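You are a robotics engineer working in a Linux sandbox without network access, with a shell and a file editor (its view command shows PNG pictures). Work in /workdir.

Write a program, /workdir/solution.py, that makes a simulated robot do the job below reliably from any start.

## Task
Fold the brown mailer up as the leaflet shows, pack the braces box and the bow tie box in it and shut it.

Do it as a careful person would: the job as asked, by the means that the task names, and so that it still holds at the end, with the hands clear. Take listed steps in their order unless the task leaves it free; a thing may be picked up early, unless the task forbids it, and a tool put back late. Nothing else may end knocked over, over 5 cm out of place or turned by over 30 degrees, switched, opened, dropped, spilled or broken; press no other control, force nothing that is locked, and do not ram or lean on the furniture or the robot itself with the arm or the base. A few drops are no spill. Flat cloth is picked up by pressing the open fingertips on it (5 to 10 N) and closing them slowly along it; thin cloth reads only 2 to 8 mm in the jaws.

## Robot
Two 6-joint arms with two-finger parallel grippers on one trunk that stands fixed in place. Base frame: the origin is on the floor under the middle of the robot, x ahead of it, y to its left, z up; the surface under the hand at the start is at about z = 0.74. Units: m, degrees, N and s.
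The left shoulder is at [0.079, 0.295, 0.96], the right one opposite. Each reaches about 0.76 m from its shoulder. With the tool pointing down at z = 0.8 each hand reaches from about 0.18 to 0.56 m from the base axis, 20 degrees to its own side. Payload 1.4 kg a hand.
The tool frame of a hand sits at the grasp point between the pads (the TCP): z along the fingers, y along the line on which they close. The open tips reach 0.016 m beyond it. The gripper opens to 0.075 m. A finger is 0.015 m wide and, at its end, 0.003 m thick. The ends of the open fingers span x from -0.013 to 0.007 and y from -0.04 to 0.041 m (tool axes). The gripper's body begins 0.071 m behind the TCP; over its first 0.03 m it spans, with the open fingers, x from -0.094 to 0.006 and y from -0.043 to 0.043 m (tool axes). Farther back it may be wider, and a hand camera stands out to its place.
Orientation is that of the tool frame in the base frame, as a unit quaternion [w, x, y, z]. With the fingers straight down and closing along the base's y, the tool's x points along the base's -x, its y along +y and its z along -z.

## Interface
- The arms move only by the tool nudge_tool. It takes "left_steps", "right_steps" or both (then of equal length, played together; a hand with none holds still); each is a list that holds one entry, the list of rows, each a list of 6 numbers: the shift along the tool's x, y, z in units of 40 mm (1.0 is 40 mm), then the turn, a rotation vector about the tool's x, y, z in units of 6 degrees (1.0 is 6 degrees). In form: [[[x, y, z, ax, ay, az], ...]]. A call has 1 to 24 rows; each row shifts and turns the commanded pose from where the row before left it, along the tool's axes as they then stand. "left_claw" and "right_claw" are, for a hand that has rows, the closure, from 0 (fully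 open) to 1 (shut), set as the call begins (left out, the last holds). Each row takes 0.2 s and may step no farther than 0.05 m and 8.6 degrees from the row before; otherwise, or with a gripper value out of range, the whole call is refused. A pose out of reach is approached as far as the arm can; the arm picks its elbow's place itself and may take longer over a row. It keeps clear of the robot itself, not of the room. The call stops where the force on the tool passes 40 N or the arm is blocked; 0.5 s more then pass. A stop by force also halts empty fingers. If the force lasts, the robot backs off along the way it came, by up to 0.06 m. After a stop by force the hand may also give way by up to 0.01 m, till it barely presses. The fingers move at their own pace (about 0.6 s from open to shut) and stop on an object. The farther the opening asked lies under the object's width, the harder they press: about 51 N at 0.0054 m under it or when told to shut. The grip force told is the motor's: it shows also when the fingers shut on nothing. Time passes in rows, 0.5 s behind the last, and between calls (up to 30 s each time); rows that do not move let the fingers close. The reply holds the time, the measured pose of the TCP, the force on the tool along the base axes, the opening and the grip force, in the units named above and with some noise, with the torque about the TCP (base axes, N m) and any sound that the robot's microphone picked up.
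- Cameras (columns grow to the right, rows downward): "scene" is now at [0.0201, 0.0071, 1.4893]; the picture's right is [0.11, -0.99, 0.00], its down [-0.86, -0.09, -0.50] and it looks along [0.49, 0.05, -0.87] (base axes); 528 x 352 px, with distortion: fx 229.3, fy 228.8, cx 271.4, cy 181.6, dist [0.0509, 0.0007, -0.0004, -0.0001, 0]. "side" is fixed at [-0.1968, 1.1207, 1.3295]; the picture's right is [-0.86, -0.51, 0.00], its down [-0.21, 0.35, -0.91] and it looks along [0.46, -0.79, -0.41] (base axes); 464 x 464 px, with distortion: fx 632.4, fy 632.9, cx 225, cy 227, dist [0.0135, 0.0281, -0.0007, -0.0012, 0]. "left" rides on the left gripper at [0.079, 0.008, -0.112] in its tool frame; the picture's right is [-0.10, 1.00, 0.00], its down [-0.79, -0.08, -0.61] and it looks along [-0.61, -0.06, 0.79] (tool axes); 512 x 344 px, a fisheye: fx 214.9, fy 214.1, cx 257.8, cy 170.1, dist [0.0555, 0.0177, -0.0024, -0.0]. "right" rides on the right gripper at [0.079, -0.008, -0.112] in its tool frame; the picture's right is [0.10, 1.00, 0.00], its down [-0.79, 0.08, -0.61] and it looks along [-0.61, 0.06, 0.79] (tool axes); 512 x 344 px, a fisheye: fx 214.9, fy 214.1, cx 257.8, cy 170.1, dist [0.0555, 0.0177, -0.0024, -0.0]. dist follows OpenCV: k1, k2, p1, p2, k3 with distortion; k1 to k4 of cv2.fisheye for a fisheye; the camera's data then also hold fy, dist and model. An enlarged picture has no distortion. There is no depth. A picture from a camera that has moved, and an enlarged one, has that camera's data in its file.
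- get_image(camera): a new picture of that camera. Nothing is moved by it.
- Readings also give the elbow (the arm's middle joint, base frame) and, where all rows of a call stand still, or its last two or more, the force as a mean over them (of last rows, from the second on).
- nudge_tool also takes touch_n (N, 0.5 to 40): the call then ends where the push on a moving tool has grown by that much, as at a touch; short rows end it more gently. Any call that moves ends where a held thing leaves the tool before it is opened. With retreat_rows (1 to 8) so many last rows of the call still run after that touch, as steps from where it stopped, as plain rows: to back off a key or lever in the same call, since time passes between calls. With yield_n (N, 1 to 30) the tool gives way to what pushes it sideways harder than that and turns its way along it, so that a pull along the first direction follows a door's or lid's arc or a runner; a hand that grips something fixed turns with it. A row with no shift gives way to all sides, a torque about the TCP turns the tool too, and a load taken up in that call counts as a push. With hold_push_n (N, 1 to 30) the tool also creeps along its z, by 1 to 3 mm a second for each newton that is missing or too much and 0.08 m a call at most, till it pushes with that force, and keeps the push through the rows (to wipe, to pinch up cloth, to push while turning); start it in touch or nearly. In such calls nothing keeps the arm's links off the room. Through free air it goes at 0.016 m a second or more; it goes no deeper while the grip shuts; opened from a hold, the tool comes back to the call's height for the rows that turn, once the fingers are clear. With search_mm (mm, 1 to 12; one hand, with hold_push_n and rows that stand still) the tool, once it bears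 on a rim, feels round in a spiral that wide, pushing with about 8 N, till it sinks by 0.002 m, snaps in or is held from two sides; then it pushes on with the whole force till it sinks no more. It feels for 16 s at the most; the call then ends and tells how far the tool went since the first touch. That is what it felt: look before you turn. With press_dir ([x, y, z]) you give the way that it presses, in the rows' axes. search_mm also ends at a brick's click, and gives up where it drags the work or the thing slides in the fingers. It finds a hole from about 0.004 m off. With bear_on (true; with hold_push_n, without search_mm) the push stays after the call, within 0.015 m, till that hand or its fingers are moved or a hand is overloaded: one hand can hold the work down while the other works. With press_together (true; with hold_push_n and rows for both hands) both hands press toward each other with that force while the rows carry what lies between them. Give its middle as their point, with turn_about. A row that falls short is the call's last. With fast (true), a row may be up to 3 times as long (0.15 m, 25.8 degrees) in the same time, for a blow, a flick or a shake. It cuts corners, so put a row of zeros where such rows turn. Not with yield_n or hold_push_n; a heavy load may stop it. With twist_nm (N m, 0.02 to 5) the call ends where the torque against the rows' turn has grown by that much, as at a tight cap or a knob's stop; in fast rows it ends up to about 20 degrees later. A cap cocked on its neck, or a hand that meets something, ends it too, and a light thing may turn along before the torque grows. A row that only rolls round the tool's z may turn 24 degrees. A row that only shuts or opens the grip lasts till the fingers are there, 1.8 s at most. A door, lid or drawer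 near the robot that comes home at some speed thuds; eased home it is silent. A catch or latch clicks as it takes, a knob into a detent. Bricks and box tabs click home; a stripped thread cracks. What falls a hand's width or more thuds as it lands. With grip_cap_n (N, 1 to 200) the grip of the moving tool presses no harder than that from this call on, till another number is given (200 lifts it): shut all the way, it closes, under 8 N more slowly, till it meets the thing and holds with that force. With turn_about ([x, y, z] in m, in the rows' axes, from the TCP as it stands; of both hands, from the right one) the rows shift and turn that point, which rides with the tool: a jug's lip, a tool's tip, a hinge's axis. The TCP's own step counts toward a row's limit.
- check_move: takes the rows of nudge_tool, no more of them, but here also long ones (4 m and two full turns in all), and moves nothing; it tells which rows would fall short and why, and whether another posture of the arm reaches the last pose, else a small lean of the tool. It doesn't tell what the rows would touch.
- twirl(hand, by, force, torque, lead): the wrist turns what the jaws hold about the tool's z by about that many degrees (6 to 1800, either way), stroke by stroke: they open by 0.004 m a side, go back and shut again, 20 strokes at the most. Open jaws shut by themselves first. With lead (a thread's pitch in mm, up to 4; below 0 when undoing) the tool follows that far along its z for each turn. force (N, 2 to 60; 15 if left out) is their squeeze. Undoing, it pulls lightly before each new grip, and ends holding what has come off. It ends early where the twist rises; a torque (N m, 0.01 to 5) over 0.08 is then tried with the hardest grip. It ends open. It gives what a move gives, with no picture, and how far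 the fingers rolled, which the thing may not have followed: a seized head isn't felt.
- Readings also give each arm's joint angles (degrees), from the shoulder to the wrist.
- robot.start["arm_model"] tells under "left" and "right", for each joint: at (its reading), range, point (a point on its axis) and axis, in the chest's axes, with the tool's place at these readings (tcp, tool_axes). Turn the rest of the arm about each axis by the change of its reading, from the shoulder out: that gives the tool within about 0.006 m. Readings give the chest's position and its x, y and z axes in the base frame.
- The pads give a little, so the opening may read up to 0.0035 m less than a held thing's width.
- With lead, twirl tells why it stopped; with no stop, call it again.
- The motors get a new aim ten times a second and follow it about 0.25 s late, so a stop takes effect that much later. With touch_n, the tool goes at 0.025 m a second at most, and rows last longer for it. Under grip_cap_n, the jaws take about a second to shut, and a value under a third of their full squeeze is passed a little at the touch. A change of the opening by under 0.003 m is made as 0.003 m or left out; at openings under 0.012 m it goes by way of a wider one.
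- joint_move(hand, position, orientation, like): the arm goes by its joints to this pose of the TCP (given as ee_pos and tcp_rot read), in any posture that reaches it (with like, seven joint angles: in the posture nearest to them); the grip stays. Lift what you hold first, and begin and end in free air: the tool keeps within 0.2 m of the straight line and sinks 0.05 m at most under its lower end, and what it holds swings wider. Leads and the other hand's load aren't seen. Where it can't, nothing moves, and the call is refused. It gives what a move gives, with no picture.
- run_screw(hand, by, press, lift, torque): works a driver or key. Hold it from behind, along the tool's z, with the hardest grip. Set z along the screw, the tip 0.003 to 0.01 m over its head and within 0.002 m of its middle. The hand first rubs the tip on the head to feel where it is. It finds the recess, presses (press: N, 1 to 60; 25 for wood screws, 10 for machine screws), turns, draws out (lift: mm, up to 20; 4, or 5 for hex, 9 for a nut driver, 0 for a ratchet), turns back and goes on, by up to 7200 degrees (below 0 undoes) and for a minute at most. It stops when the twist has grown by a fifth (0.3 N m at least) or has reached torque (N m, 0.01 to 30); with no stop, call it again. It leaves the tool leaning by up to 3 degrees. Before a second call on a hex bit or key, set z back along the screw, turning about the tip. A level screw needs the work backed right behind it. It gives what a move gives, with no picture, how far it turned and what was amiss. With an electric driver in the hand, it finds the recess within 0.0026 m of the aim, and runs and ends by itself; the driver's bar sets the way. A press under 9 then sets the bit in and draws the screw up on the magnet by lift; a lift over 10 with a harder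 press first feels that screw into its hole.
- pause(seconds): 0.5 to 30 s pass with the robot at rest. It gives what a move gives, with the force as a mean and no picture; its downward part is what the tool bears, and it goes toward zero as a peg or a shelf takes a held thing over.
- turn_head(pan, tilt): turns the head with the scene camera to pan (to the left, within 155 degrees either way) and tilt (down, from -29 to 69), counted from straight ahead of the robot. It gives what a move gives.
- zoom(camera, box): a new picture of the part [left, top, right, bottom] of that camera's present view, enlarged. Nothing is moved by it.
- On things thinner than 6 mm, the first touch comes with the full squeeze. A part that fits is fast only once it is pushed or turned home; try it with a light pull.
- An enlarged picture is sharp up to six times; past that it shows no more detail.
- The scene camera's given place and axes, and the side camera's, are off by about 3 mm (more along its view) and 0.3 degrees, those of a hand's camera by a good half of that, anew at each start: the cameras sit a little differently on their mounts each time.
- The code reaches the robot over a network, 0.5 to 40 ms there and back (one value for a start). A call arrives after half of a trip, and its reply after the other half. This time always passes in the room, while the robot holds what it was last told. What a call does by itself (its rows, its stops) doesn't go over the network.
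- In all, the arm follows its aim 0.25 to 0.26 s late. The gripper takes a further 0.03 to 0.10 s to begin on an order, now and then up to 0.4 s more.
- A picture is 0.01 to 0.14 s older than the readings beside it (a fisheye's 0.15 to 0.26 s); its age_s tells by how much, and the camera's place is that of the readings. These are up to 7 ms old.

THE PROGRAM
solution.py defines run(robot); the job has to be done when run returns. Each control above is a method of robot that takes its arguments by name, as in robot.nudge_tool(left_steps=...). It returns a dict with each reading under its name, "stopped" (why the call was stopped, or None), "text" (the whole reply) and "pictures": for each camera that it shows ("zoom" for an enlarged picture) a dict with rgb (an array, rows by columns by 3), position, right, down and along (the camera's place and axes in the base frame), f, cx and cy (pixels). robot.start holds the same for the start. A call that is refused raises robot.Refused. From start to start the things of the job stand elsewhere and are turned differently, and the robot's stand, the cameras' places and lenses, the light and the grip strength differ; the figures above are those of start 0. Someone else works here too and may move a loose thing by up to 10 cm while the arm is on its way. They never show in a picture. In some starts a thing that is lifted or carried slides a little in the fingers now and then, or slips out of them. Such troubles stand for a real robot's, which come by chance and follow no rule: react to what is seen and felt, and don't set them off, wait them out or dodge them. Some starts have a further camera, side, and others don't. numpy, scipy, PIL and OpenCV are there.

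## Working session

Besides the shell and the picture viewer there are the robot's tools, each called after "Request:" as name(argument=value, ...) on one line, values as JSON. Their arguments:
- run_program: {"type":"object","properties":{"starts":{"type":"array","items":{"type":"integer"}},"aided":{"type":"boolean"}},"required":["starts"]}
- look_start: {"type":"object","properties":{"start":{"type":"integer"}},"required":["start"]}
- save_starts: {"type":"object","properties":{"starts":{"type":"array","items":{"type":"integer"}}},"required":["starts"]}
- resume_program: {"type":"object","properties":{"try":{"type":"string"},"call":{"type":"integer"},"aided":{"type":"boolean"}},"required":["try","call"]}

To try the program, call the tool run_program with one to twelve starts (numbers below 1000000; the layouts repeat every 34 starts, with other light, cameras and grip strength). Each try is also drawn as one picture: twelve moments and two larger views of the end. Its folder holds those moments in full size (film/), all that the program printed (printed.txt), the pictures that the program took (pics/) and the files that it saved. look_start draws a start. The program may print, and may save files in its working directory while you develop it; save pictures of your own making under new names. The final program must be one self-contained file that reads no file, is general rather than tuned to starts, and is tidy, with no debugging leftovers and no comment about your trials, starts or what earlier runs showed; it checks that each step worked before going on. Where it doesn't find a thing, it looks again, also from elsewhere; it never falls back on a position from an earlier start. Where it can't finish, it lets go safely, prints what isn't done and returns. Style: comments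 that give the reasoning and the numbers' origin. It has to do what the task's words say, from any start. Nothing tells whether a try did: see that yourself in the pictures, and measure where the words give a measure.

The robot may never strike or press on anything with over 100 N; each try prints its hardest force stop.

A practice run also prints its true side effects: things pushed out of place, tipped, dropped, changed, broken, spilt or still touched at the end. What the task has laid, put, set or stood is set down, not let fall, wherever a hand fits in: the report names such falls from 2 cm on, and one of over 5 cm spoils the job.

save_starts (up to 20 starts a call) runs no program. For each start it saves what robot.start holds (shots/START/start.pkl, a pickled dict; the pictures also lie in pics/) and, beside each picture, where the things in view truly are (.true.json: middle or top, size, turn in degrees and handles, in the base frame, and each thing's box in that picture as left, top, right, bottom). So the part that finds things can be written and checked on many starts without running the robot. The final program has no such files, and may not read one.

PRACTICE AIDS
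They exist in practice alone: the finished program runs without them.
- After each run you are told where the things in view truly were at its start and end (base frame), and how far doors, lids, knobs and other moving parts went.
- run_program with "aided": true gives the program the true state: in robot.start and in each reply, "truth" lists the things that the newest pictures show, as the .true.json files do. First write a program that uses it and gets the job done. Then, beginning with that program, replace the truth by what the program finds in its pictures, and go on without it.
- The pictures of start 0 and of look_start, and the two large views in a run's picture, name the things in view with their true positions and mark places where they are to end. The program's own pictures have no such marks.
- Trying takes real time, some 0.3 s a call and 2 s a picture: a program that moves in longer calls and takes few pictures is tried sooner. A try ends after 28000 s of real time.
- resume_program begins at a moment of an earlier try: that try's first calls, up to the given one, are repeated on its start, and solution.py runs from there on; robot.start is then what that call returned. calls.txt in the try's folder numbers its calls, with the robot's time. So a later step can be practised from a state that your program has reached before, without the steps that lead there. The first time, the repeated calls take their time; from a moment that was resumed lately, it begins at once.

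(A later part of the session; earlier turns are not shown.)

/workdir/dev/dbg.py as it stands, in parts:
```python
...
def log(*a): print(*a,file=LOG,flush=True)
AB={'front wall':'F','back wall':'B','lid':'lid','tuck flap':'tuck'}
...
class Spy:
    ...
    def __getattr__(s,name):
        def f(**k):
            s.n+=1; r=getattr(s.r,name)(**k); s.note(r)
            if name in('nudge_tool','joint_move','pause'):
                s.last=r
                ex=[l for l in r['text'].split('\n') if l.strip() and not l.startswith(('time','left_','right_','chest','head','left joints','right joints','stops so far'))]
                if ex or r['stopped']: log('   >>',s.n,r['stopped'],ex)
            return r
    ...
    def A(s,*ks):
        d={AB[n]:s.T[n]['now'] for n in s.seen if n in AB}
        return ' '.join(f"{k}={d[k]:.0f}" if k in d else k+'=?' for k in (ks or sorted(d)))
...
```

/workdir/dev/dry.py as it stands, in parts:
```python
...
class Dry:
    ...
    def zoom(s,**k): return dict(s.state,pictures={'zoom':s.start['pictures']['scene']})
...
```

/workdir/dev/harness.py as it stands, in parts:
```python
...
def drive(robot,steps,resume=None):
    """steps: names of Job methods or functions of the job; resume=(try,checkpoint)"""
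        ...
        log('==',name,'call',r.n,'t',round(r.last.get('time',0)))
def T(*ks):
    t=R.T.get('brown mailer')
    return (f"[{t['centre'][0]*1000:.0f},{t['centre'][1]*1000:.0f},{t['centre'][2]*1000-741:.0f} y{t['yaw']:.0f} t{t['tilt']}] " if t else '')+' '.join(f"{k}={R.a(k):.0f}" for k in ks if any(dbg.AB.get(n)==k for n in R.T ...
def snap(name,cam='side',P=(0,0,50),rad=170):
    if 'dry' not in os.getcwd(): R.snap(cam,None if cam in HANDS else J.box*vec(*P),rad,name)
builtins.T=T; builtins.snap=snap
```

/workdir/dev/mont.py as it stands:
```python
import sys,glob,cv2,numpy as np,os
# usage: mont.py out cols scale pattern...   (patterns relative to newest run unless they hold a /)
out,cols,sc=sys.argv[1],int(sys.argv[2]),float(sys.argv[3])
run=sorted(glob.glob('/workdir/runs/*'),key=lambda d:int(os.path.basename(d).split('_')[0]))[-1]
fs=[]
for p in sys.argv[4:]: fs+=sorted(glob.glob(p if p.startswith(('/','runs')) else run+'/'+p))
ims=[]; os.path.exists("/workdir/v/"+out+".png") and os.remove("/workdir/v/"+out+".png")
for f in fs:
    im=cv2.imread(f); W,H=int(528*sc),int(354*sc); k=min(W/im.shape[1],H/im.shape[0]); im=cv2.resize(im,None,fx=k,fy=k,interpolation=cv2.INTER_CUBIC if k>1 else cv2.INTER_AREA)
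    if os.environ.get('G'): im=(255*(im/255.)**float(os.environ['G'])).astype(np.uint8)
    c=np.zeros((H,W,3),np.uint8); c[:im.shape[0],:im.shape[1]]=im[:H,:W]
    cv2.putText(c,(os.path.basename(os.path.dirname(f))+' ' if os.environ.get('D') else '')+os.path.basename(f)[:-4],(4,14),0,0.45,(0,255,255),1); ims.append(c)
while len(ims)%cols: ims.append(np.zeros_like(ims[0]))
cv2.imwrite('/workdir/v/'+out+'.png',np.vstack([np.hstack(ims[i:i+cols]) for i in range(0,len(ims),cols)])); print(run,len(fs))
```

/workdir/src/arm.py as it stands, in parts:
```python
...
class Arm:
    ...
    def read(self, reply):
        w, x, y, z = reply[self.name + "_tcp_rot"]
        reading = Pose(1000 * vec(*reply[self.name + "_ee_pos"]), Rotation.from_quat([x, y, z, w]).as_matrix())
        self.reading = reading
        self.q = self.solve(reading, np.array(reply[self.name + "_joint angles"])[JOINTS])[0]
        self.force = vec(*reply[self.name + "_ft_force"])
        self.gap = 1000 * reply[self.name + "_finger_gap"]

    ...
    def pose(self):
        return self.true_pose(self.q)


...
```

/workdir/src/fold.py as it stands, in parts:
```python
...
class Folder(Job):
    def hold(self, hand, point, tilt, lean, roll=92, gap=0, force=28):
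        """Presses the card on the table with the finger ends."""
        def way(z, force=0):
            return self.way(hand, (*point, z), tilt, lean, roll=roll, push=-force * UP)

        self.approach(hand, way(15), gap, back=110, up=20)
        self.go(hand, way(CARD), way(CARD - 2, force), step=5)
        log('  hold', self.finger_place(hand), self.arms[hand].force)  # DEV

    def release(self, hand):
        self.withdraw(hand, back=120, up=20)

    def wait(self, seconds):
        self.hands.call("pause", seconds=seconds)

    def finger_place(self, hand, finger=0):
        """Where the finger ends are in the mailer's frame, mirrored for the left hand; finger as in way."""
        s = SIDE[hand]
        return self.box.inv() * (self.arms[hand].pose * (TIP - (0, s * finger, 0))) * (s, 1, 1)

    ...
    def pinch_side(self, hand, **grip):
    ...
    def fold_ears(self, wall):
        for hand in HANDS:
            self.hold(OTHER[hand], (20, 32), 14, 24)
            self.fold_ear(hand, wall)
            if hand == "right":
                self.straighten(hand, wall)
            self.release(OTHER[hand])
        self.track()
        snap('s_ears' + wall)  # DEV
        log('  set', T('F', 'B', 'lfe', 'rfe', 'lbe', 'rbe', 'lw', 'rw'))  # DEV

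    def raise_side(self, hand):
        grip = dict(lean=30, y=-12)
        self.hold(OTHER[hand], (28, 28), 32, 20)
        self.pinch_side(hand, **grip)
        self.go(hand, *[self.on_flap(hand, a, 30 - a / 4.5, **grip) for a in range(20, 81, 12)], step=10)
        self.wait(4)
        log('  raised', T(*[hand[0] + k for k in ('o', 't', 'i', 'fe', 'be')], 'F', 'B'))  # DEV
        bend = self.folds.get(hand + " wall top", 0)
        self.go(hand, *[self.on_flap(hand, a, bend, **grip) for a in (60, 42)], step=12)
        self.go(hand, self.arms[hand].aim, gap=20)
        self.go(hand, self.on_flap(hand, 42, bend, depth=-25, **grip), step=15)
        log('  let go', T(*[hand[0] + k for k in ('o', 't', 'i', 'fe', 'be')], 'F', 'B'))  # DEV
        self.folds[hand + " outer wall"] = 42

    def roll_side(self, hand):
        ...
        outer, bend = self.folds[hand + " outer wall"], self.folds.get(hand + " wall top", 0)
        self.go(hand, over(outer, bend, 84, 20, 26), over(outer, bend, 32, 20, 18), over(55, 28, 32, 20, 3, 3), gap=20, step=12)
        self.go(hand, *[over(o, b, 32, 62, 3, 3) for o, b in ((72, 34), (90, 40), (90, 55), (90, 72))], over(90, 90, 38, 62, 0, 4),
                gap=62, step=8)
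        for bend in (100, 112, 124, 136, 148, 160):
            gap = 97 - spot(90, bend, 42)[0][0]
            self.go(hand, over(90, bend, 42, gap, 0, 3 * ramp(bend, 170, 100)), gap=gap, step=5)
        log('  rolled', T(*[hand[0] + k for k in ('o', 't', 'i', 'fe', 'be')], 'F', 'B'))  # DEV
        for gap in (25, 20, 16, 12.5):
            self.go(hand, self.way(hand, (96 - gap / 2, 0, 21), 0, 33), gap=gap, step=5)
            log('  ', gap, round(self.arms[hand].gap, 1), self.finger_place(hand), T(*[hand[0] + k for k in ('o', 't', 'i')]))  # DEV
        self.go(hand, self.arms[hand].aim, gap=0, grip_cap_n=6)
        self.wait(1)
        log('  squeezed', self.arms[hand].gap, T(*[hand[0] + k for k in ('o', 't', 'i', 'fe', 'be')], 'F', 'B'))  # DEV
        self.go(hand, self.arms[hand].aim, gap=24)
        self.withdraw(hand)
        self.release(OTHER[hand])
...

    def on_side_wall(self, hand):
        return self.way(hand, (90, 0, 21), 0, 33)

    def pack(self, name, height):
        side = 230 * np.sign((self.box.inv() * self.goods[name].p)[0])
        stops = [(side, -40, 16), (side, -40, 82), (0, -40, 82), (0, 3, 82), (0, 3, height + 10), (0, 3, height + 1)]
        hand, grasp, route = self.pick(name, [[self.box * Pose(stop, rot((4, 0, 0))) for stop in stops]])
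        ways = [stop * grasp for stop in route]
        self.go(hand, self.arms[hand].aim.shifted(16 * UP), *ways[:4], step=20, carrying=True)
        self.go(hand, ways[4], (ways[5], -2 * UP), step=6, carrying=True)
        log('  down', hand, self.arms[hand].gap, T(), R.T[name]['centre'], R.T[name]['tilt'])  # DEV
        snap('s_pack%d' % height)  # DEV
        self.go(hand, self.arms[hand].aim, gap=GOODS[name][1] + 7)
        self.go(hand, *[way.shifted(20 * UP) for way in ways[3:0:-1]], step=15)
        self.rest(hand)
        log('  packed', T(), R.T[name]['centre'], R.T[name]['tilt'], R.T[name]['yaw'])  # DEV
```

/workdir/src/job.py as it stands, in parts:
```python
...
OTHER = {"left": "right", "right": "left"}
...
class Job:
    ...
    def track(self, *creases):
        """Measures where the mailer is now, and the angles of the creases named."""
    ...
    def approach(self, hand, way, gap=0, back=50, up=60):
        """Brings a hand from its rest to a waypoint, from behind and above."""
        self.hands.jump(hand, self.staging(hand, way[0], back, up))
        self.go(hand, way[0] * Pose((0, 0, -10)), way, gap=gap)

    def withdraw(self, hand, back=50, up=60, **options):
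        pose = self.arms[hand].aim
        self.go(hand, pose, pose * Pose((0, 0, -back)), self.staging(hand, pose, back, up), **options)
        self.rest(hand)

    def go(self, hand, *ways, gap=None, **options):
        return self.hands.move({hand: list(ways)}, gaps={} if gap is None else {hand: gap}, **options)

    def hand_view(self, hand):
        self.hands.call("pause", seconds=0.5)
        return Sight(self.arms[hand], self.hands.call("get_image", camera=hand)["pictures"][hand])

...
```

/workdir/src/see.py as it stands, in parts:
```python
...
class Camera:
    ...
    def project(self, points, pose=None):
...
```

```bash
cd /workdir; python3 - <<'E'
p='src/fold.py'; s=open(p).read()
a=s.index('        for gap in (25, 20, 16, 12.5):'); b=s.index('    def on_side_wall')
s=s[:a]+'''
    def lock_side(self, hand):
        k = [hand[0] + k for k in ('o', 't', 'i')]  # DEV
        for gap in (25, 20, 16, 12.5):
            self.go(hand, self.way(hand, (96 - gap / 2, 0, 21), 0, 33), gap=gap, step=5)
            log('  ', gap, round(self.arms[hand].gap, 1), self.finger_place(hand), T(*k))  # DEV
        for force in (10, 16, 25, 3):
            self.go(hand, self.on_side_wall(hand), gap=0, grip_cap_n=force)
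            self.wait(1)
            log('  squeezed', force, self.arms[hand].gap, self.finger_place(hand), T(*k))  # DEV
        self.go(hand, self.arms[hand].aim, gap=24)
        log('  open', T(*k))  # DEV
        self.withdraw(hand)
        log('  away', T(*k))  # DEV
        self.release(OTHER[hand])
        self.folds.update({f"{hand} {name}": 90 for name in ("outer wall", "wall top", "inner wall", "front ear", "back ear")})
        self.track()
        log('  set', T(*[hand[0] + k for k in ('o', 't', 'i', 'fe', 'be')], 'F', 'B'))  # DEV

'''+s[b:]
open(p,'w').write(s)
E
cat > solution.py <<'E'
import sys; sys.path.insert(0,'/workdir/dev')
from harness import *
def run(robot): drive(robot,[('roll_side','right'),('lock_side','right'),('raise_side','left'),('roll_side','left'),('lock_side','left')],('059_start33','raise_side_right'))
E
sed -i "s/if ex or r\['stopped'\]: log('   >>',s.n,r\['stopped'\],ex)/if ex or r['stopped']: log('   >>',s.n,(r['stopped'] or '')[:70],[e[:90] for e in ex if not e.startswith('stopped')])/" dev/dbg.py
```

```text
(no output)
```

Request:
resume_program(try="059_start33", call=273, aided=true)

```text
start 33: the program ran to its end; ended at 596 s after 73 calls; force stops 1, the hardest at 40 N; side effects: none; picture: runs/061_start33/film.png
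truly, at the start (base frame, m): brown mailer middle [0.35, -0.066, 0.741], turned -94.0 degrees; braces box middle [0.349, -0.449, 0.749], turned 81.0 degrees; brown mailer inside top [0.354, -0.066, 0.743], turned -94.0 degrees; bow tie box middle [0.418, 0.261, 0.749], turned -157.0 degrees; brown mailer right inner wall middle [0.336, -0.256, 0.741], turned to 0.0 degrees (shut 90.0, open 0.0); brown mailer left wall top middle [0.362, 0.092, 0.741], turned to 0.0 degrees (shut 90.0, open 0.0); brown mailer left outer wall middle [0.359, 0.058, 0.741], turned to -0.0 degrees (shut 90.0, open 0.0); brown mailer left front ear middle [0.273, 0.055, 0.741], turned to -0.0 degrees (shut 90.0, open 0.0); brown mailer right wall top middle [0.338, -0.223, 0.741], turned to 0.0 degrees (shut 90.0, open 0.0); brown mailer left inner wall middle [0.364, 0.125, 0.741], turned to 0.0 degrees (shut 90.0, open 0.0); brown mailer right outer wall middle [0.341, -0.189, 0.741], turned to -0.0 degrees (shut 90.0, open 0.0); brown mailer right back ear middle [0.427, -0.187, 0.741], turned to 0.0 degrees (shut 90.0, open 0.0); brown mailer left back ear middle [0.444, 0.042, 0.741], turned to 0.0 degrees (shut 90.0, open 0.0); brown mailer right front ear middle [0.256, -0.174, 0.741], turned to -0.0 degrees (shut 90.0, open 0.0); brown mailer front wall middle [0.263, -0.059, 0.741], turned to -0.0 degrees (shut 90.0, open 0.0); brown mailer back wall middle [0.437, -0.072, 0.741], turned to -0.0 degrees (shut 90.0, open 0.0)
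truly, at the end (base frame, m): brown mailer middle [0.405, 0.012, 0.741], turned -83.0 degrees; braces box middle [0.349, -0.449, 0.749], turned 81.0 degrees; brown mailer inside top [0.409, 0.012, 0.743], turned -83.0 degrees; bow tie box middle [0.419, 0.371, 0.749], turned -179.0 degrees; brown mailer left lid wing middle [0.457, 0.123, 0.858], turned to 0.1 degrees (shut 90.0, open 0.0); brown mailer left wall top middle [0.395, 0.101, 0.804], turned to 69.4 degrees (shut 90.0, open 0.0); brown mailer left front ear middle [0.362, 0.098, 0.772], turned to 89.5 degrees (shut 90.0, open 0.0); brown mailer left outer wall middle [0.395, 0.105, 0.772], turned to 89.9 degrees (shut 90.0, open 0.0); brown mailer right lid wing middle [0.481, -0.085, 0.858], turned to 0.2 degrees (shut 90.0, open 0.0); brown mailer left inner wall middle [0.395, 0.098, 0.775], turned to 109.3 degrees (shut 90.0, open 0.0); brown mailer right wall top middle [0.416, -0.078, 0.804], turned to 69.7 degrees (shut 90.0, open 0.0); brown mailer left back ear middle [0.428, 0.105, 0.772], turned to 89.5 degrees (shut 90.0, open 0.0); brown mailer right front ear middle [0.382, -0.082, 0.772], turned to 89.5 degrees (shut 90.0, open 0.0); brown mailer right outer wall middle [0.416, -0.081, 0.772], turned to 89.7 degrees (shut 90.0, open 0.0)
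truly, parts that move: brown mailer right inner wall turns from 90 (shut) to 0 (open) degrees: 0 at the start, 0 to 110 on the way, 107.7 at the end; brown mailer left wall top turns from 90 (shut) to 0 (open) degrees: 0 at the start, -0.1 to 98.9 on the way, 69.4 at the end; brown mailer left outer wall turns from 90 (shut) to 0 (open) degrees: -0 at the start, -0 to 90.4 on the way, 89.9 at the end; brown mailer left front ear turns from 90 (shut) to 0 (open) degrees: -0 at the start, -0 to 90 on the way, 89.5 at the end; brown mailer right wall top turns from 90 (shut) to 0 (open) degrees: 0 at the start, 0 to 99 on the way, 69.7 at the end; brown mailer left inner wall turns from 90 (shut) to 0 (open) degrees: 0 at the start, 0 to 110.2 on the way, 109.3 at the end; brown mailer right outer wall turns from 90 (shut) to 0 (open) degrees: -0 at the start, -0 to 90.4 on the way, 89.7 at the end; brown mailer right back ear turns from 90 (shut) to 0 (open) degrees: 0 at the start, 0 to 89.9 on the way, 89.5 at the end
```

```bash
cd /workdir; dev/L
```

```text
  rolled [369,9,0 y-89 t0] ro=90 rt=99 ri=56 rfe=90 rbe=90 F=87 B=86
== roll_side_right call 281 t 489
   25 23.7 [82.6  2.6 24.6] [369,9,0 y-89 t0] ro=90 rt=99 ri=60
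   20 21.6 [84.3  3.1 24.8] [369,9,0 y-89 t0] ro=90 rt=92 ri=69
   16 16.7 [86.8  3.6 24.5] [369,9,0 y-89 t0] ro=90 rt=76 ri=93
   >> 285 stopped in row 1 (right hand): the held thing left the tool; the comma []
   12.5 13.0 [89.8 -0.3 21.4] [371,8,0 y-90 t0] ro=90 rt=70 ri=108
  squeezed 10 9.2 [91.1  0.1 21.4] [371,8,0 y-90 t0] ro=90 rt=70 ri=110
  squeezed 16 8.5 [91.1  0.2 21.4] [371,8,0 y-90 t0] ro=90 rt=70 ri=110
  squeezed 25 8.5 [91.1  0.2 21.4] [371,8,0 y-90 t0] ro=90 rt=70 ri=110
  squeezed 3 8.5 [91.1  0.2 21.4] [371,8,0 y-90 t0] ro=90 rt=70 ri=110
  open [371,8,0 y-90 t0] ro=90 rt=69 ri=109
  away [371,8,0 y-90 t0] ro=90 rt=69 ri=109
  track [390.2   2.8 -89.6] [377,6,0 y-91 t0] 
  set [377,6,0 y-91 t0] ro=90 rt=69 ri=109 rfe=90 rbe=90 F=86 B=86
== lock_side_right call 300 t 514
  hold [35.3 19.8 -7.2] [ 1.3  1.5 23.3]
  lifted [218.   0.  -2.] [377,6,0 y-90 t0] ro=90 rt=69 ri=109 lo=5 lt=6 li=5
  lifted [218.1   0.   -2. ] [377,6,0 y-90 t0] ro=90 rt=69 ri=109 lo=6 lt=6 li=5
  pinched 2.1 [377,6,0 y-90 t0] ro=90 rt=69 ri=109 lo=12 lt=11 li=12
  raised [377,6,2 y-90 t1] lo=81 lt=6 li=5 lfe=88 lbe=88 F=86 B=86
   >> 318 stopped in row 1 (right hand): the force on the tool passed its limit  []
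  let go [379,8,0 y-90 t0] lo=43 lt=-0 li=0 lfe=87 lbe=84 F=86 B=86
== raise_side_left call 319 t 557
  rolled [379,7,0 y-90 t0] lo=90 lt=98 li=57 lfe=90 lbe=90 F=86 B=86
== roll_side_left call 327 t 570
   25 24.1 [83.5  1.6 24.1] [379,7,0 y-90 t0] lo=90 lt=99 li=60
   20 21.1 [85.1  2.2 24.3] [379,7,0 y-90 t0] lo=90 lt=88 li=74
   >> 330 stopped in row 1 (left hand): the held thing left the tool; the comman []
   16 16.2 [88.3  0.3 21.7] [381,7,0 y-90 t0] lo=90 lt=70 li=109
   12.5 12.3 [89.7  0.4 20.9] [381,6,0 y-90 t0] lo=90 lt=70 li=109
  squeezed 10 9.9 [89.6  0.4 21. ] [381,5,1 y-90 t0] lo=90 lt=69 li=109
  squeezed 16 8.7 [89.5  0.2 21. ] [381,5,0 y-89 t0] lo=90 lt=70 li=110
  squeezed 25 8.7 [89.5  0.2 21. ] [381,5,0 y-89 t0] lo=90 lt=70 li=110
  squeezed 3 8.7 [89.5  0.2 21. ] [381,5,0 y-89 t0] lo=90 lt=70 li=110
  open [381,5,0 y-89 t0] lo=90 lt=70 li=109
  away [381,5,0 y-89 t0] lo=90 lt=70 li=109
  track [420.2   8.5 -83.8] [405,12,0 y-83 t0] 
  set [405,12,0 y-83 t0] lo=90 lt=69 li=109 lfe=90 lbe=90 F=86 B=86
== lock_side_left call 346 t 596
```

```bash
cd /workdir; python3 - <<'E'
p='src/fold.py'; s=open(p).read()
s=s.replace('''    def hold(self, hand, point, tilt, lean, roll=92, gap=0, force=28):
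        """Presses the card on the table with the finger ends."""
        def way(z, force=0):
            return self.way(hand, (*point, z), tilt, lean, roll=roll, push=-force * UP)

        self.approach(hand, way(15), gap, back=110, up=20)
        self.go(hand, way(CARD), way(CARD - 2, force), step=5)
''','''    def hold(self, hand, point, tilt, lean, roll=92, gap=0, force=28, height=CARD):
        """Presses the card on the table with the finger ends."""
        def way(z, force=0):
            return self.way(hand, (*point, height + z), tilt, lean, roll=roll, push=-force * UP)

        self.approach(hand, way(12), gap, back=113 - height, up=20)
        self.go(hand, way(0), way(-2, force), step=5)
''')
s=s.replace('''        self.hold(OTHER[hand], (28, 28), 32, 20)
        self.pinch_side(hand, **grip)''','''        if hand == "right":
            self.hold("left", (28, 28), 32, 20)
        self.pinch_side(hand, **grip)''')
s=s.replace("for force in (10, 16, 25, 3):","for force in (20, 3):")
s=s.replace('''        self.track()
        log('  set', T(*[hand[0] + k for k in ('o', 't', 'i', 'fe', 'be')], 'F', 'B'))  # DEV

    def on_side''','''        self.track()
        self.hold(hand, (86, 0), 0, 25, height=66)
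        log('  set', T(*[hand[0] + k for k in ('o', 't', 'i', 'fe', 'be')], 'F', 'B'))  # DEV
        if hand == "left":
            self.release(hand)
            self.track()
            log('  set', T('ro', 'rt', 'ri', 'lo', 'lt', 'li', 'F', 'B'))  # DEV

    def on_side''')
s=s.replace("        self.withdraw(hand, back=120, up=20)","        self.withdraw(hand, back=max(50, 860 - self.arms[hand].pose.p[2]), up=20)")
open(p,'w').write(s)
E
cat > solution.py <<'E'
import sys; sys.path.insert(0,'/workdir/dev')
from harness import *
def run(robot): drive(robot,[('lock_side','right'),('raise_side','left'),('roll_side','left'),('lock_side','left'),('pack','braces box',3),('pack','bow tie box',21)],('061_start33','roll_side_right'))
E
CM=8 python3 dev/dry.py 33
```

```text
lock_side:243 {'@right front ear/finger': 3, 'ltable': -24}
lock_side:246 {'@right front ear/finger': 3, 'ltable': -24}
lock_side:249 {'ltable': -24}
lock_side:251/withdraw:141 {'ltable': -24}
raise_side:209/pinch_side:55/scoop_side:46 {'@left wing/finger': 4}
raise_side:209/pinch_side:55/scoop_side:49 {'@left wing/finger': 5}
raise_side:209/pinch_side:55/scoop_side:50 {'@left wing/finger': 4}
raise_side:210 {'hands': 9}
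roll_side:232 {'@left inner wall/finger': 4}
roll_side:233 {'@left inner wall/finger': 7}
roll_side:237 {'hands': 23}
roll_side:237 {'@left front ear/finger': 8, 'hands': 5}
lock_side:243 {'@left front ear/finger': 3, 'hands': 5}
lock_side:246 {'@left front ear/finger': 3, 'hands': 6}
lock_side:249 {'hands': 6}
lock_side:251/withdraw:141 {'hands': 6}
lock_side:251/withdraw:142/rest:23 {'JUMP hands': 7}
pack:272 {'@tuck/wrist': 5}
pack:275 {'@tuck/wrist': 5}
pack:276 {'@tuck/wrist': 5}
pack:276 {'@tuck/wrist': 3, '@lid/finger': 7}
dry ok
```

```bash
cd /workdir; python3 - <<'E'
p='src/fold.py'; s=open(p).read()
s=s.replace('''            self.hold("left", (28, 28), 32, 20)
''','''            self.hold("left", (28, 28), 32, 20)
        else:
            self.grip_side("right")
''')
a=s.index("        self.release(OTHER[hand])\n        self.folds.update({f\"{hand} {name}\""); b=s.index('    def pack(')
s=s[:a]+'''        if hand == "left":
            self.let_go_wall("right")
        else:
            self.release("left")
        self.folds.update({f"{hand} {name}": 90 for name in ("outer wall", "wall top", "inner wall", "front ear", "back ear")})
        self.track()
        self.hold(hand, (86, 0), 0, 25, height=66)
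        log('  pressed', T(*k))  # DEV
        self.release(hand)
        log('  set', T(*k, 'F', 'B'))  # DEV

    def on_side_wall(self, hand, force=0):
        return self.way(hand, (90, 0, 21), 0, 33, push=-force * UP)

    def grip_side(self, hand):
        self.approach(hand, self.on_side_wall(hand), gap=30, back=70, up=30)
        self.go(hand, self.on_side_wall(hand), gap=0, grip_cap_n=200)
        self.go(hand, self.on_side_wall(hand, 15))
        log('  grip', self.arms[hand].gap, self.finger_place(hand), T())  # DEV

    def let_go_wall(self, hand):
        self.go(hand, self.on_side_wall(hand))
        self.go(hand, self.on_side_wall(hand), gap=30)
        self.withdraw(hand, back=70, up=30)

'''+s[b:]
open(p,'w').write(s)
E
CM=8 python3 dev/dry.py 33
```

```text
lock_side:245 {'@right front ear/finger': 3, 'ltable': -24}
lock_side:248 {'@right front ear/finger': 3, 'ltable': -24}
lock_side:251 {'ltable': -24}
lock_side:253/withdraw:141 {'ltable': -24}
raise_side:210/grip_side:271 {'@right front ear/finger': 1}
raise_side:210/grip_side:272 {'@right front ear/finger': 1}
raise_side:211/pinch_side:55/scoop_side:46 {'@left wing/finger': 4}
raise_side:211/pinch_side:55/scoop_side:49 {'@left wing/finger': 5}
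raise_side:211/pinch_side:55/scoop_side:50 {'@left wing/finger': 4}
roll_side:234 {'@left inner wall/finger': 4}
roll_side:235 {'@left inner wall/finger': 7}
roll_side:239 {'@left front ear/finger': 8}
lock_side:245 {'@left front ear/finger': 3}
lock_side:248 {'@left front ear/finger': 3}
lock_side:256/let_go_wall:276 {'@right front ear/finger': 1}
lock_side:256/let_go_wall:278/withdraw:141 {'rplat': 10}
pack:286 {'@tuck/wrist': 5}
pack:289 {'@tuck/wrist': 5}
pack:290 {'@tuck/wrist': 5}
pack:290 {'@tuck/wrist': 3, '@lid/finger': 7}
dry ok
```

Request:
resume_program(try="061_start33", call=281, aided=true)

```text
start 33: the program ran to its end; ended at 666 s after 101 calls; force stops 0; side effects: none; picture: runs/062_start33/film.png
truly, at the start (base frame, m): brown mailer middle [0.35, -0.066, 0.741], turned -94.0 degrees; braces box middle [0.349, -0.449, 0.749], turned 81.0 degrees; brown mailer inside top [0.354, -0.066, 0.743], turned -94.0 degrees; bow tie box middle [0.418, 0.261, 0.749], turned -157.0 degrees; brown mailer right inner wall middle [0.336, -0.256, 0.741], turned to 0.0 degrees (shut 90.0, open 0.0); brown mailer left wall top middle [0.362, 0.092, 0.741], turned to 0.0 degrees (shut 90.0, open 0.0); brown mailer left outer wall middle [0.359, 0.058, 0.741], turned to -0.0 degrees (shut 90.0, open 0.0); brown mailer left front ear middle [0.273, 0.055, 0.741], turned to -0.0 degrees (shut 90.0, open 0.0); brown mailer right wall top middle [0.338, -0.223, 0.741], turned to 0.0 degrees (shut 90.0, open 0.0); brown mailer left inner wall middle [0.364, 0.125, 0.741], turned to 0.0 degrees (shut 90.0, open 0.0); brown mailer right outer wall middle [0.341, -0.189, 0.741], turned to -0.0 degrees (shut 90.0, open 0.0); brown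 mailer right back ear middle [0.427, -0.187, 0.741], turned to 0.0 degrees (shut 90.0, open 0.0); brown mailer left back ear middle [0.444, 0.042, 0.741], turned to 0.0 degrees (shut 90.0, open 0.0); brown mailer right front ear middle [0.256, -0.174, 0.741], turned to -0.0 degrees (shut 90.0, open 0.0); brown mailer front wall middle [0.263, -0.059, 0.741], turned to -0.0 degrees (shut 90.0, open 0.0); brown mailer back wall middle [0.437, -0.072, 0.741], turned to -0.0 degrees (shut 90.0, open 0.0)
truly, at the end (base frame, m): brown mailer middle [0.374, 0.026, 0.741], turned -96.0 degrees; braces box middle [0.381, 0.021, 0.752], turned 85.0 degrees; brown mailer inside top [0.378, 0.025, 0.743], turned -96.0 degrees; bow tie box middle [0.398, 0.007, 0.77], turned 85.0 degrees; brown mailer left lid wing middle [0.458, 0.122, 0.857], turned to 0.1 degrees (shut 90.0, open 0.0); brown mailer left wall top middle [0.383, 0.116, 0.804], turned to 69.7 degrees (shut 90.0, open 0.0); brown mailer right wall top middle [0.361, -0.104, 0.793], turned to 54.1 degrees (shut 90.0, open 0.0); brown mailer left front ear middle [0.35, 0.119, 0.772], turned to 89.5 degrees (shut 90.0, open 0.0); brown mailer right lid wing middle [0.436, -0.086, 0.857], turned to 0.2 degrees (shut 90.0, open 0.0); brown mailer left outer wall middle [0.384, 0.119, 0.772], turned to 89.6 degrees (shut 90.0, open 0.0); brown mailer left inner wall middle [0.383, 0.11, 0.775], turned to 106.5 degrees (shut 90.0, open 0.0); brown mailer right inner wall middle [0.364, -0.074, 0.802], turned to 62.3 degrees (shut 90.0, open 0.0); brown mailer left back ear middle [0.419, 0.112, 0.774], turned to 89.6 degrees (shut 90.0, open 0.0); brown mailer right outer wall middle [0.362, -0.086, 0.766], turned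 to 51.4 degrees (shut 90.0, open 0.0); brown mailer right front ear middle [0.331, -0.062, 0.772], turned to 86.4 degrees (shut 90.0, open 0.0)
truly, parts that move: brown mailer right inner wall turns from 90 (shut) to 0 (open) degrees: 0 at the start, 0 to 110.4 on the way, 62.3 at the end; brown mailer left wall top turns from 90 (shut) to 0 (open) degrees: 0 at the start, 0 to 98.5 on the way, 69.7 at the end; brown mailer left outer wall turns from 90 (shut) to 0 (open) degrees: -0 at the start, -0 to 90.5 on the way, 89.6 at the end; brown mailer left front ear turns from 90 (shut) to 0 (open) degrees: -0 at the start, -0 to 90.5 on the way, 89.5 at the end; brown mailer right wall top turns from 90 (shut) to 0 (open) degrees: 0 at the start, 0 to 99 on the way, 54.1 at the end; brown mailer left inner wall turns from 90 (shut) to 0 (open) degrees: 0 at the start, 0 to 110.3 on the way, 106.5 at the end; brown mailer right outer wall turns from 90 (shut) to 0 (open) degrees: -0 at the start, -0 to 90.4 on the way, 51.4 at the end; brown mailer right back ear turns from 90 (shut) to 0 (open) degrees: 0 at the start, 0 to 89.9 on the way, 83 at the end
```

```bash
cd /workdir; dev/L
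```

```text
   25 23.7 [82.7  2.6 24.6] [369,9,0 y-89 t0] ro=90 rt=99 ri=60
   20 21.6 [84.2  3.  24.9] [369,9,0 y-89 t0] ro=90 rt=92 ri=69
   16 16.7 [86.8  3.6 24.5] [369,9,0 y-89 t0] ro=90 rt=76 ri=93
   >> 285 stopped in row 1 (right hand): the held thing left the tool; the comma []
   12.5 13.0 [90.  -0.3 21.5] [371,8,0 y-89 t0] ro=90 rt=70 ri=108
  squeezed 20 8.5 [91.3  0.3 21.5] [371,8,0 y-89 t0] ro=90 rt=70 ri=110
  squeezed 3 8.5 [91.3  0.3 21.5] [371,8,0 y-89 t0] ro=90 rt=70 ri=110
  open [371,8,0 y-89 t0] ro=90 rt=69 ri=109
  away [371,8,0 y-89 t0] ro=90 rt=69 ri=109
  track [389.9   2.8 -89.2] [377,6,0 y-90 t0] 
  hold [88.4 -8.1 58.7] [ 1.7 -0.6 25.8]
  pressed [377,6,0 y-90 t0] ro=90 rt=70 ri=108
  set [377,6,0 y-90 t0] ro=90 rt=70 ri=109 F=86 B=86
== lock_side_right call 301 t 520
  grip 8.4 [90.9 -4.2 18.8] [376,5,1 y-89 t0] 
  lifted [217.4   0.   -1.9] [376,5,1 y-89 t0] ro=90 rt=70 ri=110 lo=6 lt=6 li=6
  lifted [217.1   0.   -1.9] [376,5,1 y-89 t0] ro=90 rt=70 ri=110 lo=6 lt=6 li=6
  pinched 2.1 [377,4,1 y-89 t0] ro=90 rt=70 ri=110 lo=10 lt=12 li=13
  raised [378,4,2 y-90 t1] lo=77 lt=8 li=7 lfe=88 lbe=88 F=86 B=86
  let go [377,4,1 y-90 t0] lo=40 lt=0 li=0 lfe=87 lbe=84 F=86 B=86
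== raise_side_left call 321 t 561
  rolled [377,4,0 y-89 t0] lo=90 lt=98 li=57 lfe=90 lbe=90 F=86 B=86
== roll_side_left call 329 t 574
   25 24.6 [80.7  3.  24.1] [377,4,0 y-89 t0] lo=89 lt=98 li=62
   >> 331 stopped in row 1 (left hand): the held thing left the tool; the comman []
   20 20.3 [83.1  3.2 22.5] [378,4,1 y-89 t0] lo=89 lt=83 li=84
   16 14.6 [84.1  2.8 22.6] [378,3,1 y-90 t0] lo=90 lt=71 li=101
   12.5 12.9 [86.9  2.7 21.7] [378,2,0 y-90 t0] lo=90 lt=70 li=107
  squeezed 20 8.5 [88.2  2.6 22.1] [378,3,1 y-89 t0] lo=90 lt=70 li=110
  squeezed 3 8.5 [88.3  2.6 22.1] [378,3,1 y-89 t0] lo=90 lt=70 li=110
  open [378,3,1 y-89 t0] lo=90 lt=70 li=107
  away [378,3,1 y-89 t0] lo=90 lt=70 li=107
  track [387.5  17.3 -95. ] [372,24,0 y-95 t0] 
  hold [ 89.3 -10.1  56.3] [-1.2 -0.6 24.9]
  pressed [372,24,0 y-95 t0] lo=90 lt=70 li=106
  set [374,25,0 y-95 t0] lo=90 lt=70 li=107 F=86 B=86
== lock_side_left call 351 t 608
  goods braces box 0.83 [ 350.8 -452.4  740. ] 80
  gap 51.7
  down right 51.7 [374,25,0 y-95 t0]  [0.382, 0.02, 0.754] 3
  packed [374,25,0 y-95 t0]  [0.382, 0.02, 0.752] 0 85.0
== pack_bracesbox_3 call 367 t 638
  goods bow tie box 0.62 [426.  370.5 740. ] 1
  gap 53.900000000000006
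   >> 377  ['the left forearm leant on something, up to 13 N']
  down left 53.5 [375,25,1 y-96 t1]  [0.403, 0.005, 0.777] 8
   >> 379  ['the left forearm leant on something, up to 13 N']
  packed [374,26,0 y-96 t0]  [0.398, 0.007, 0.77] 0 85.0
== pack_bowtiebox_21 call 382 t 666
```

```bash
cd /workdir; python3 - <<'E'
p='dev/harness.py'; s=open(p).read()
s=s.replace('def T(*ks):','''def A(*ks): return ' '.join(f"{k}={R.a(k):.1f}" for k in ks if any(dbg.AB.get(n)==k for n in R.T))
def handsnap(hand,name,P,rad):
    if 'dry' in os.getcwd(): return
    s=J.hand_view(hand); c=s.cam; P=J.box*vec(*P); u,v=c.project(P)[0]; r=rad*c.f[0]/np.linalg.norm(P-c.pose.p); H,W=c.rgb.shape[:2]
    p=R.zoom(camera=hand,box=[float(max(0,u-1.5*r)),float(max(0,v-r)),float(min(W,u+1.5*r)),float(min(H,v+r))])['pictures']['zoom']; cv2.imwrite(name+'.png',p['rgb'][:,:,::-1])
def T(*ks):''').replace('builtins.T=T;','builtins.T=T; builtins.A=A;')
open(p,'w').write(s)
E
cat > solution.py <<'E'
import sys; sys.path.insert(0,'/workdir/dev')
from harness import *
def look(j):
    j.approach('left',j.way('left',(-10,-5,50),20,15,roll=92),gap=75,back=60,up=40)
    handsnap('left','s_a',(86,0,10),50); handsnap('left','s_b',(86,-29,5),18); handsnap('left','s_c',(86,29,5),18); handsnap('left','s_d',(88,-40,60),25); log(A('ro','rt','ri'))
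    j.withdraw('left')
def press(j):
    j.hold('right',(84,0),-5,20,height=66,force=30); log(A('ro','rt','ri'))
    snap('s_e',P=(88,0,60),rad=60)
    for dx in (-6,6,0):
        j.go('right',j.way('right',(84,0,64),-5,20,roll=92,push=(dx,0,-30))); j.wait(1); log(dx,A('ro','rt','ri'),j.finger_place('right'),T())
    j.release('right'); log(A('ro','rt','ri'))
def run(robot): drive(robot,[look,press],('062_start33','lock_side_right'))
E
CM=8 python3 dev/dry.py 33
```

```text
withdraw:142/rest:23 {'JUMP tuck/finger': 9}
dry ok
```

Request:
resume_program(try="062_start33", call=301, aided=true)

```text
start 33: the program ran to its end; ended at 551 s after 29 calls; force stops 0; side effects: none; picture: runs/063_start33/film.png
truly, at the start (base frame, m): brown mailer middle [0.35, -0.066, 0.741], turned -94.0 degrees; braces box middle [0.349, -0.449, 0.749], turned 81.0 degrees; brown mailer inside top [0.354, -0.066, 0.743], turned -94.0 degrees; bow tie box middle [0.418, 0.261, 0.749], turned -157.0 degrees; brown mailer right inner wall middle [0.336, -0.256, 0.741], turned to 0.0 degrees (shut 90.0, open 0.0); brown mailer left wall top middle [0.362, 0.092, 0.741], turned to 0.0 degrees (shut 90.0, open 0.0); brown mailer left outer wall middle [0.359, 0.058, 0.741], turned to -0.0 degrees (shut 90.0, open 0.0); brown mailer left front ear middle [0.273, 0.055, 0.741], turned to -0.0 degrees (shut 90.0, open 0.0); brown mailer right wall top middle [0.338, -0.223, 0.741], turned to 0.0 degrees (shut 90.0, open 0.0); brown mailer left inner wall middle [0.364, 0.125, 0.741], turned to 0.0 degrees (shut 90.0, open 0.0); brown mailer right outer wall middle [0.341, -0.189, 0.741], turned to -0.0 degrees (shut 90.0, open 0.0); brown mailer right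 back ear middle [0.427, -0.187, 0.741], turned to 0.0 degrees (shut 90.0, open 0.0); brown mailer left back ear middle [0.444, 0.042, 0.741], turned to 0.0 degrees (shut 90.0, open 0.0); brown mailer right front ear middle [0.256, -0.174, 0.741], turned to -0.0 degrees (shut 90.0, open 0.0); brown mailer front wall middle [0.263, -0.059, 0.741], turned to -0.0 degrees (shut 90.0, open 0.0); brown mailer back wall middle [0.437, -0.072, 0.741], turned to -0.0 degrees (shut 90.0, open 0.0)
truly, at the end (base frame, m): brown mailer middle [0.362, 0.002, 0.741], turned -82.0 degrees; braces box middle [0.349, -0.449, 0.749], turned 81.0 degrees; brown mailer inside top [0.366, 0.003, 0.743], turned -82.0 degrees; bow tie box middle [0.419, 0.371, 0.749], turned -179.0 degrees; brown mailer left inner wall middle [0.334, 0.192, 0.743], turned to 0.3 degrees (shut 90.0, open 0.0); brown mailer left lid wing middle [0.41, 0.115, 0.858], turned to 0.1 degrees (shut 90.0, open 0.0); brown mailer left wall top middle [0.339, 0.159, 0.742], turned to 0.3 degrees (shut 90.0, open 0.0); brown mailer right lid wing middle [0.44, -0.092, 0.858], turned to 0.2 degrees (shut 90.0, open 0.0); brown mailer right wall top middle [0.375, -0.087, 0.804], turned to 69.7 degrees (shut 90.0, open 0.0); brown mailer left outer wall middle [0.344, 0.125, 0.742], turned to 0.5 degrees (shut 90.0, open 0.0); brown mailer right front ear middle [0.342, -0.092, 0.772], turned to 89.5 degrees (shut 90.0, open 0.0); brown mailer left back ear middle [0.382, 0.099, 0.772], turned to 83.3 degrees (shut 90.0, open 0.0); brown mailer left front ear middle [0.316, 0.088, 0.772], turned to 86.9 degrees (shut 90.0, open 0.0); brown mailer right outer wall middle [0.376, -0.09, 0.772], turned to 89.8 degrees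 (shut 90.0, open 0.0); brown mailer right inner wall middle [0.374, -0.083, 0.775], turned to 108.4 degrees (shut 90.0, open 0.0); brown mailer right back ear middle [0.408, -0.082, 0.772], turned to 89.5 degrees (shut 90.0, open 0.0)
truly, parts that move: brown mailer right inner wall turns from 90 (shut) to 0 (open) degrees: 0 at the start, 0 to 110.1 on the way, 108.4 at the end; brown mailer left wall top turns from 90 (shut) to 0 (open) degrees: 0 at the start, 0 to 0.3 on the way, 0.3 at the end; brown mailer left outer wall turns from 90 (shut) to 0 (open) degrees: -0 at the start, -0 to 0.5 on the way, 0.5 at the end; brown mailer left front ear turns from 90 (shut) to 0 (open) degrees: -0 at the start, -0 to 87 on the way, 86.9 at the end; brown mailer right wall top turns from 90 (shut) to 0 (open) degrees: 0 at the start, 0 to 98.8 on the way, 69.7 at the end; brown mailer left inner wall turns from 90 (shut) to 0 (open) degrees: 0 at the start, 0 to 0.3 on the way, 0.3 at the end; brown mailer right outer wall turns from 90 (shut) to 0 (open) degrees: -0 at the start, -0 to 90.4 on the way, 89.8 at the end; brown mailer right back ear turns from 90 (shut) to 0 (open) degrees: 0 at the start, 0 to 89.9 on the way, 89.5 at the end
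```

```bash
cd /workdir; dev/L; G=0.6 python3 dev/mont.py m 3 1 's_*.png'
```

```text
ro=89.8 rt=69.7 ri=108.7
== look call 317 t 531
  hold [85.3 -7.  58.2] [-0.5  0.4 26. ]
ro=89.8 rt=70.3 ri=108.1
-6 ro=89.9 rt=70.2 ri=108.0 [80.5 -6.  59.4] [377,6,0 y-90 t0] 
6 ro=89.8 rt=69.7 ri=108.4 [109.2 -15.9  54.7] [371,-1,48 y-92 t31] 
0 ro=89.8 rt=69.7 ri=108.4 [105.7 -16.4  54.7] [371,0,48 y-92 t31] 
ro=89.8 rt=69.7 ri=108.4
== press call 330 t 550
/workdir/runs/063_start33 5
```

View /workdir/v/m.png

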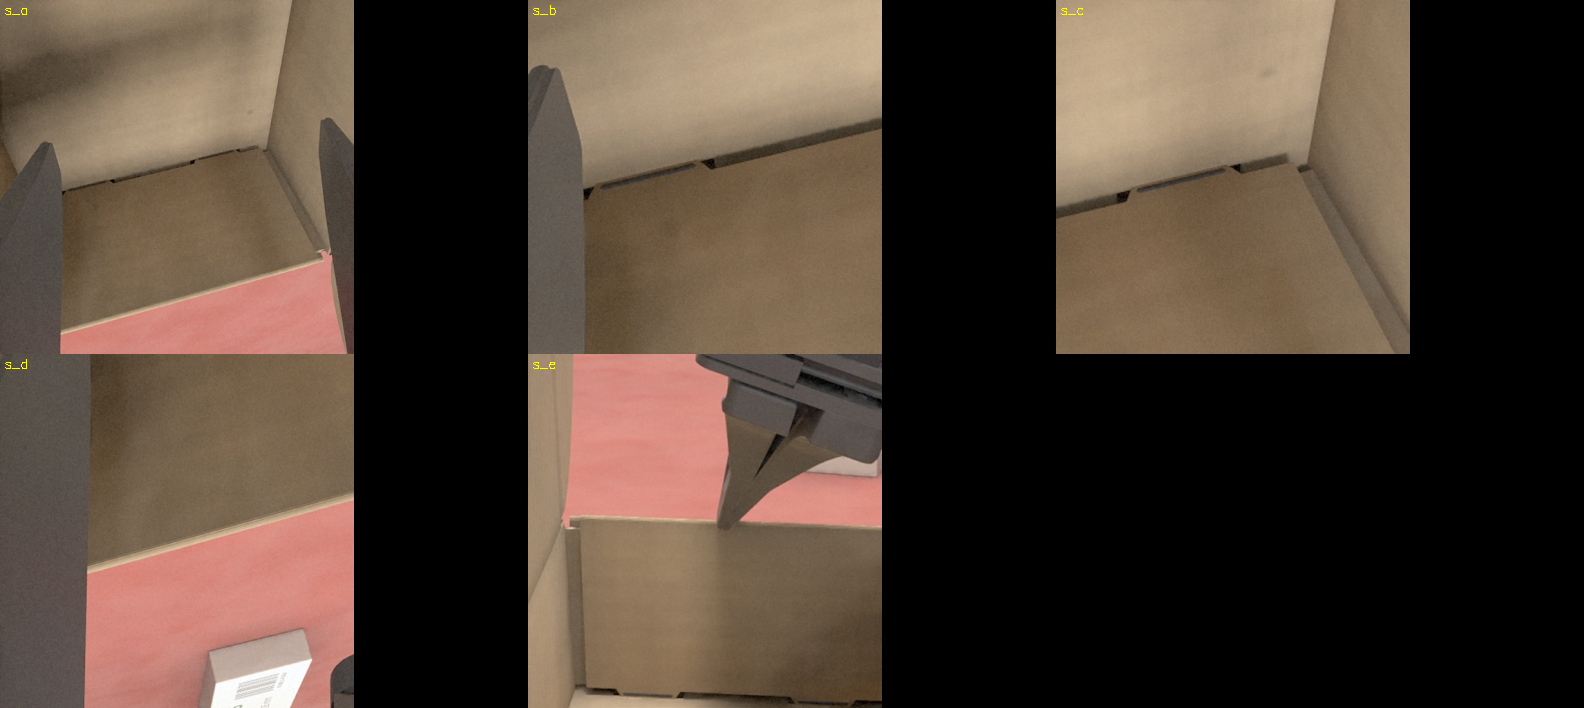

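```bash
cd /workdir; cat > solution.py <<'E'
import sys; sys.path.insert(0,'/workdir/dev')
from harness import *
def lock(j,hand):
    k=[hand[0]+k for k in 'oti']
    for gap in (25,20,16,12.5,11,10.5,10,9.5,9,8.5,8,7.5):
        j.go(hand,j.way(hand,(96-max(gap,10)/2,0,21),0,33),gap=gap,step=5); a=A(*k); j.wait(0.5); log(gap,round(j.arms[hand].gap,1),round(R.last[hand+'_finger_force'],1),j.finger_place(hand),a,'|',A(*k),round(sum(map(R.a,k)),1))
    j.go(hand,j.arms[hand].aim,gap=25); j.wait(1); log('open',A(*k))
def run(robot): drive(robot,[(lock,'right')],('061_start33','roll_side_right'))
E
```

```text
(no output)
```

Request:
resume_program(try="061_start33", call=281, aided=true)

```text
start 33: the program ran to its end; ended at 525 s after 29 calls; force stops 0; side effects: wj mailer right side is still touched; wj mailer right inner is still touched; picture: runs/064_start33/film.png
truly, at the start (base frame, m): brown mailer middle [0.35, -0.066, 0.741], turned -94.0 degrees; braces box middle [0.349, -0.449, 0.749], turned 81.0 degrees; brown mailer inside top [0.354, -0.066, 0.743], turned -94.0 degrees; bow tie box middle [0.418, 0.261, 0.749], turned -157.0 degrees; brown mailer right inner wall middle [0.336, -0.256, 0.741], turned to 0.0 degrees (shut 90.0, open 0.0); brown mailer left wall top middle [0.362, 0.092, 0.741], turned to 0.0 degrees (shut 90.0, open 0.0); brown mailer left outer wall middle [0.359, 0.058, 0.741], turned to -0.0 degrees (shut 90.0, open 0.0); brown mailer left front ear middle [0.273, 0.055, 0.741], turned to -0.0 degrees (shut 90.0, open 0.0); brown mailer right wall top middle [0.338, -0.223, 0.741], turned to 0.0 degrees (shut 90.0, open 0.0); brown mailer left inner wall middle [0.364, 0.125, 0.741], turned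 to 0.0 degrees (shut 90.0, open 0.0); brown mailer right outer wall middle [0.341, -0.189, 0.741], turned to -0.0 degrees (shut 90.0, open 0.0); brown mailer right back ear middle [0.427, -0.187, 0.741], turned to 0.0 degrees (shut 90.0, open 0.0); brown mailer left back ear middle [0.444, 0.042, 0.741], turned to 0.0 degrees (shut 90.0, open 0.0); brown mailer right front ear middle [0.256, -0.174, 0.741], turned to -0.0 degrees (shut 90.0, open 0.0); brown mailer front wall middle [0.263, -0.059, 0.741], turned to -0.0 degrees (shut 90.0, open 0.0); brown mailer back wall middle [0.437, -0.072, 0.741], turned to -0.0 degrees (shut 90.0, open 0.0)
truly, at the end (base frame, m): brown mailer middle [0.37, 0.002, 0.741], turned -90.0 degrees; braces box middle [0.349, -0.449, 0.749], turned 81.0 degrees; brown mailer inside top [0.374, 0.002, 0.743], turned -90.0 degrees; bow tie box middle [0.419, 0.371, 0.749], turned -179.0 degrees; brown mailer right inner wall middle [0.37, -0.077, 0.777], turned to 90.8 degrees (shut 90.0, open 0.0); brown mailer right outer wall middle [0.37, -0.092, 0.772], turned to 88.5 degrees (shut 90.0, open 0.0); brown mailer right front ear middle [0.337, -0.089, 0.772], turned to 89.3 degrees (shut 90.0, open 0.0); brown mailer right wall top middle [0.37, -0.09, 0.804], turned to 70.9 degrees (shut 90.0, open 0.0); brown mailer right back ear middle [0.404, -0.088, 0.772], turned to 89.3 degrees (shut 90.0, open 0.0); brown mailer back wall middle [0.428, 0.002, 0.772], turned to 85.9 degrees (shut 90.0, open 0.0); brown mailer left back ear middle [0.403, 0.095, 0.772], turned to 83.2 degrees (shut 90.0, open 0.0); brown mailer left front ear middle [0.335, 0.093, 0.772], turned to 86.8 degrees (shut 90.0, open 0.0); brown mailer left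 outer wall middle [0.368, 0.126, 0.742], turned to 0.0 degrees (shut 90.0, open 0.0); brown mailer front wall middle [0.311, 0.001, 0.772], turned to 86.3 degrees (shut 90.0, open 0.0); brown mailer right lid wing middle [0.435, -0.102, 0.858], turned to 0.2 degrees (shut 90.0, open 0.0); brown mailer lid middle [0.434, 0.002, 0.857], turned to 0.6 degrees (shut 90.0, open 0.0)
truly, parts that move: brown mailer right inner wall turns from 90 (shut) to 0 (open) degrees: 0 at the start, 0 to 110.1 on the way, 90.8 at the end; brown mailer left wall top turns from 90 (shut) to 0 (open) degrees: 0 at the start, -0.1 to 0 on the way, -0.1 at the end; brown mailer left outer wall turns from 90 (shut) to 0 (open) degrees: -0 at the start, -0 to 0.5 on the way, 0 at the end; brown mailer left front ear turns from 90 (shut) to 0 (open) degrees: -0 at the start, -0 to 87 on the way, 86.8 at the end; brown mailer right wall top turns from 90 (shut) to 0 (open) degrees: 0 at the start, 0 to 98.8 on the way, 70.9 at the end; brown mailer left inner wall turns from 90 (shut) to 0 (open) degrees: 0 at the start, 0 to 0 on the way, 0 at the end; brown mailer right outer wall turns from 90 (shut) to 0 (open) degrees: -0 at the start, -0 to 90.4 on the way, 88.5 at the end; brown mailer right back ear turns from 90 (shut) to 0 (open) degrees: 0 at the start, 0 to 89.9 on the way, 89.3 at the end
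```

```bash
cd /workdir; dev/L
```

```text
25 23.7 2.9 [82.8  2.7 24.6] ro=90.2 rt=98.8 ri=60.2 | ro=90.2 rt=98.8 ri=60.2 249.2
20 21.3 15.2 [84.2  3.1 24.6] ro=90.3 rt=90.9 ri=70.7 | ro=90.3 rt=90.9 ri=70.8 252.0
   >> 286 stopped in row 1 (right hand): the held thing left the tool; the comma []
16 16.1 0.7 [87.2  3.  22.9] ro=89.2 rt=75.2 ri=96.0 | ro=89.2 rt=75.2 ri=96.0 260.4
12.5 11.8 7.8 [89.3  3.7 23. ] ro=90.4 rt=68.9 ri=106.7 | ro=90.3 rt=68.9 ri=106.9 266.1
11 11.2 5.2 [89.8  3.7 23.3] ro=89.9 rt=69.4 ri=107.1 | ro=89.7 rt=69.6 ri=107.2 266.5
10.5 11.1 5.5 [89.7  3.6 23. ] ro=89.7 rt=69.6 ri=107.2 | ro=89.7 rt=69.6 ri=107.2 266.5
   >> 295 stopped in row 1 (right hand): the held thing left the tool; the comma []
10 9.9 2.0 [89.6  3.3 22.6] ro=89.9 rt=69.3 ri=109.4 | ro=89.9 rt=69.3 ri=109.4 268.6
9.5 9.9 1.7 [89.5  3.2 22.6] ro=89.9 rt=69.3 ri=109.5 | ro=89.9 rt=69.3 ri=109.5 268.7
   >> 300 stopped in row 1 (right hand): the held thing left the tool; the comma []
9 8.4 52.7 [89.3  2.1 22.8] ro=90.0 rt=70.2 ri=109.9 | ro=90.0 rt=70.2 ri=109.9 270.1
8.5 8.7 26.4 [91.2  0.8 21.3] ro=90.0 rt=70.0 ri=110.1 | ro=90.0 rt=70.0 ri=110.1 270.1
8 8.7 26.8 [91.2  0.8 21.3] ro=90.0 rt=70.0 ri=110.1 | ro=90.0 rt=70.0 ri=110.1 270.1
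7.5 8.7 26.5 [91.2  0.8 21.3] ro=90.0 rt=70.0 ri=110.1 | ro=90.0 rt=70.0 ri=110.1 270.1
open ro=88.5 rt=70.9 ri=90.8
== lock_right call 310 t 525
```

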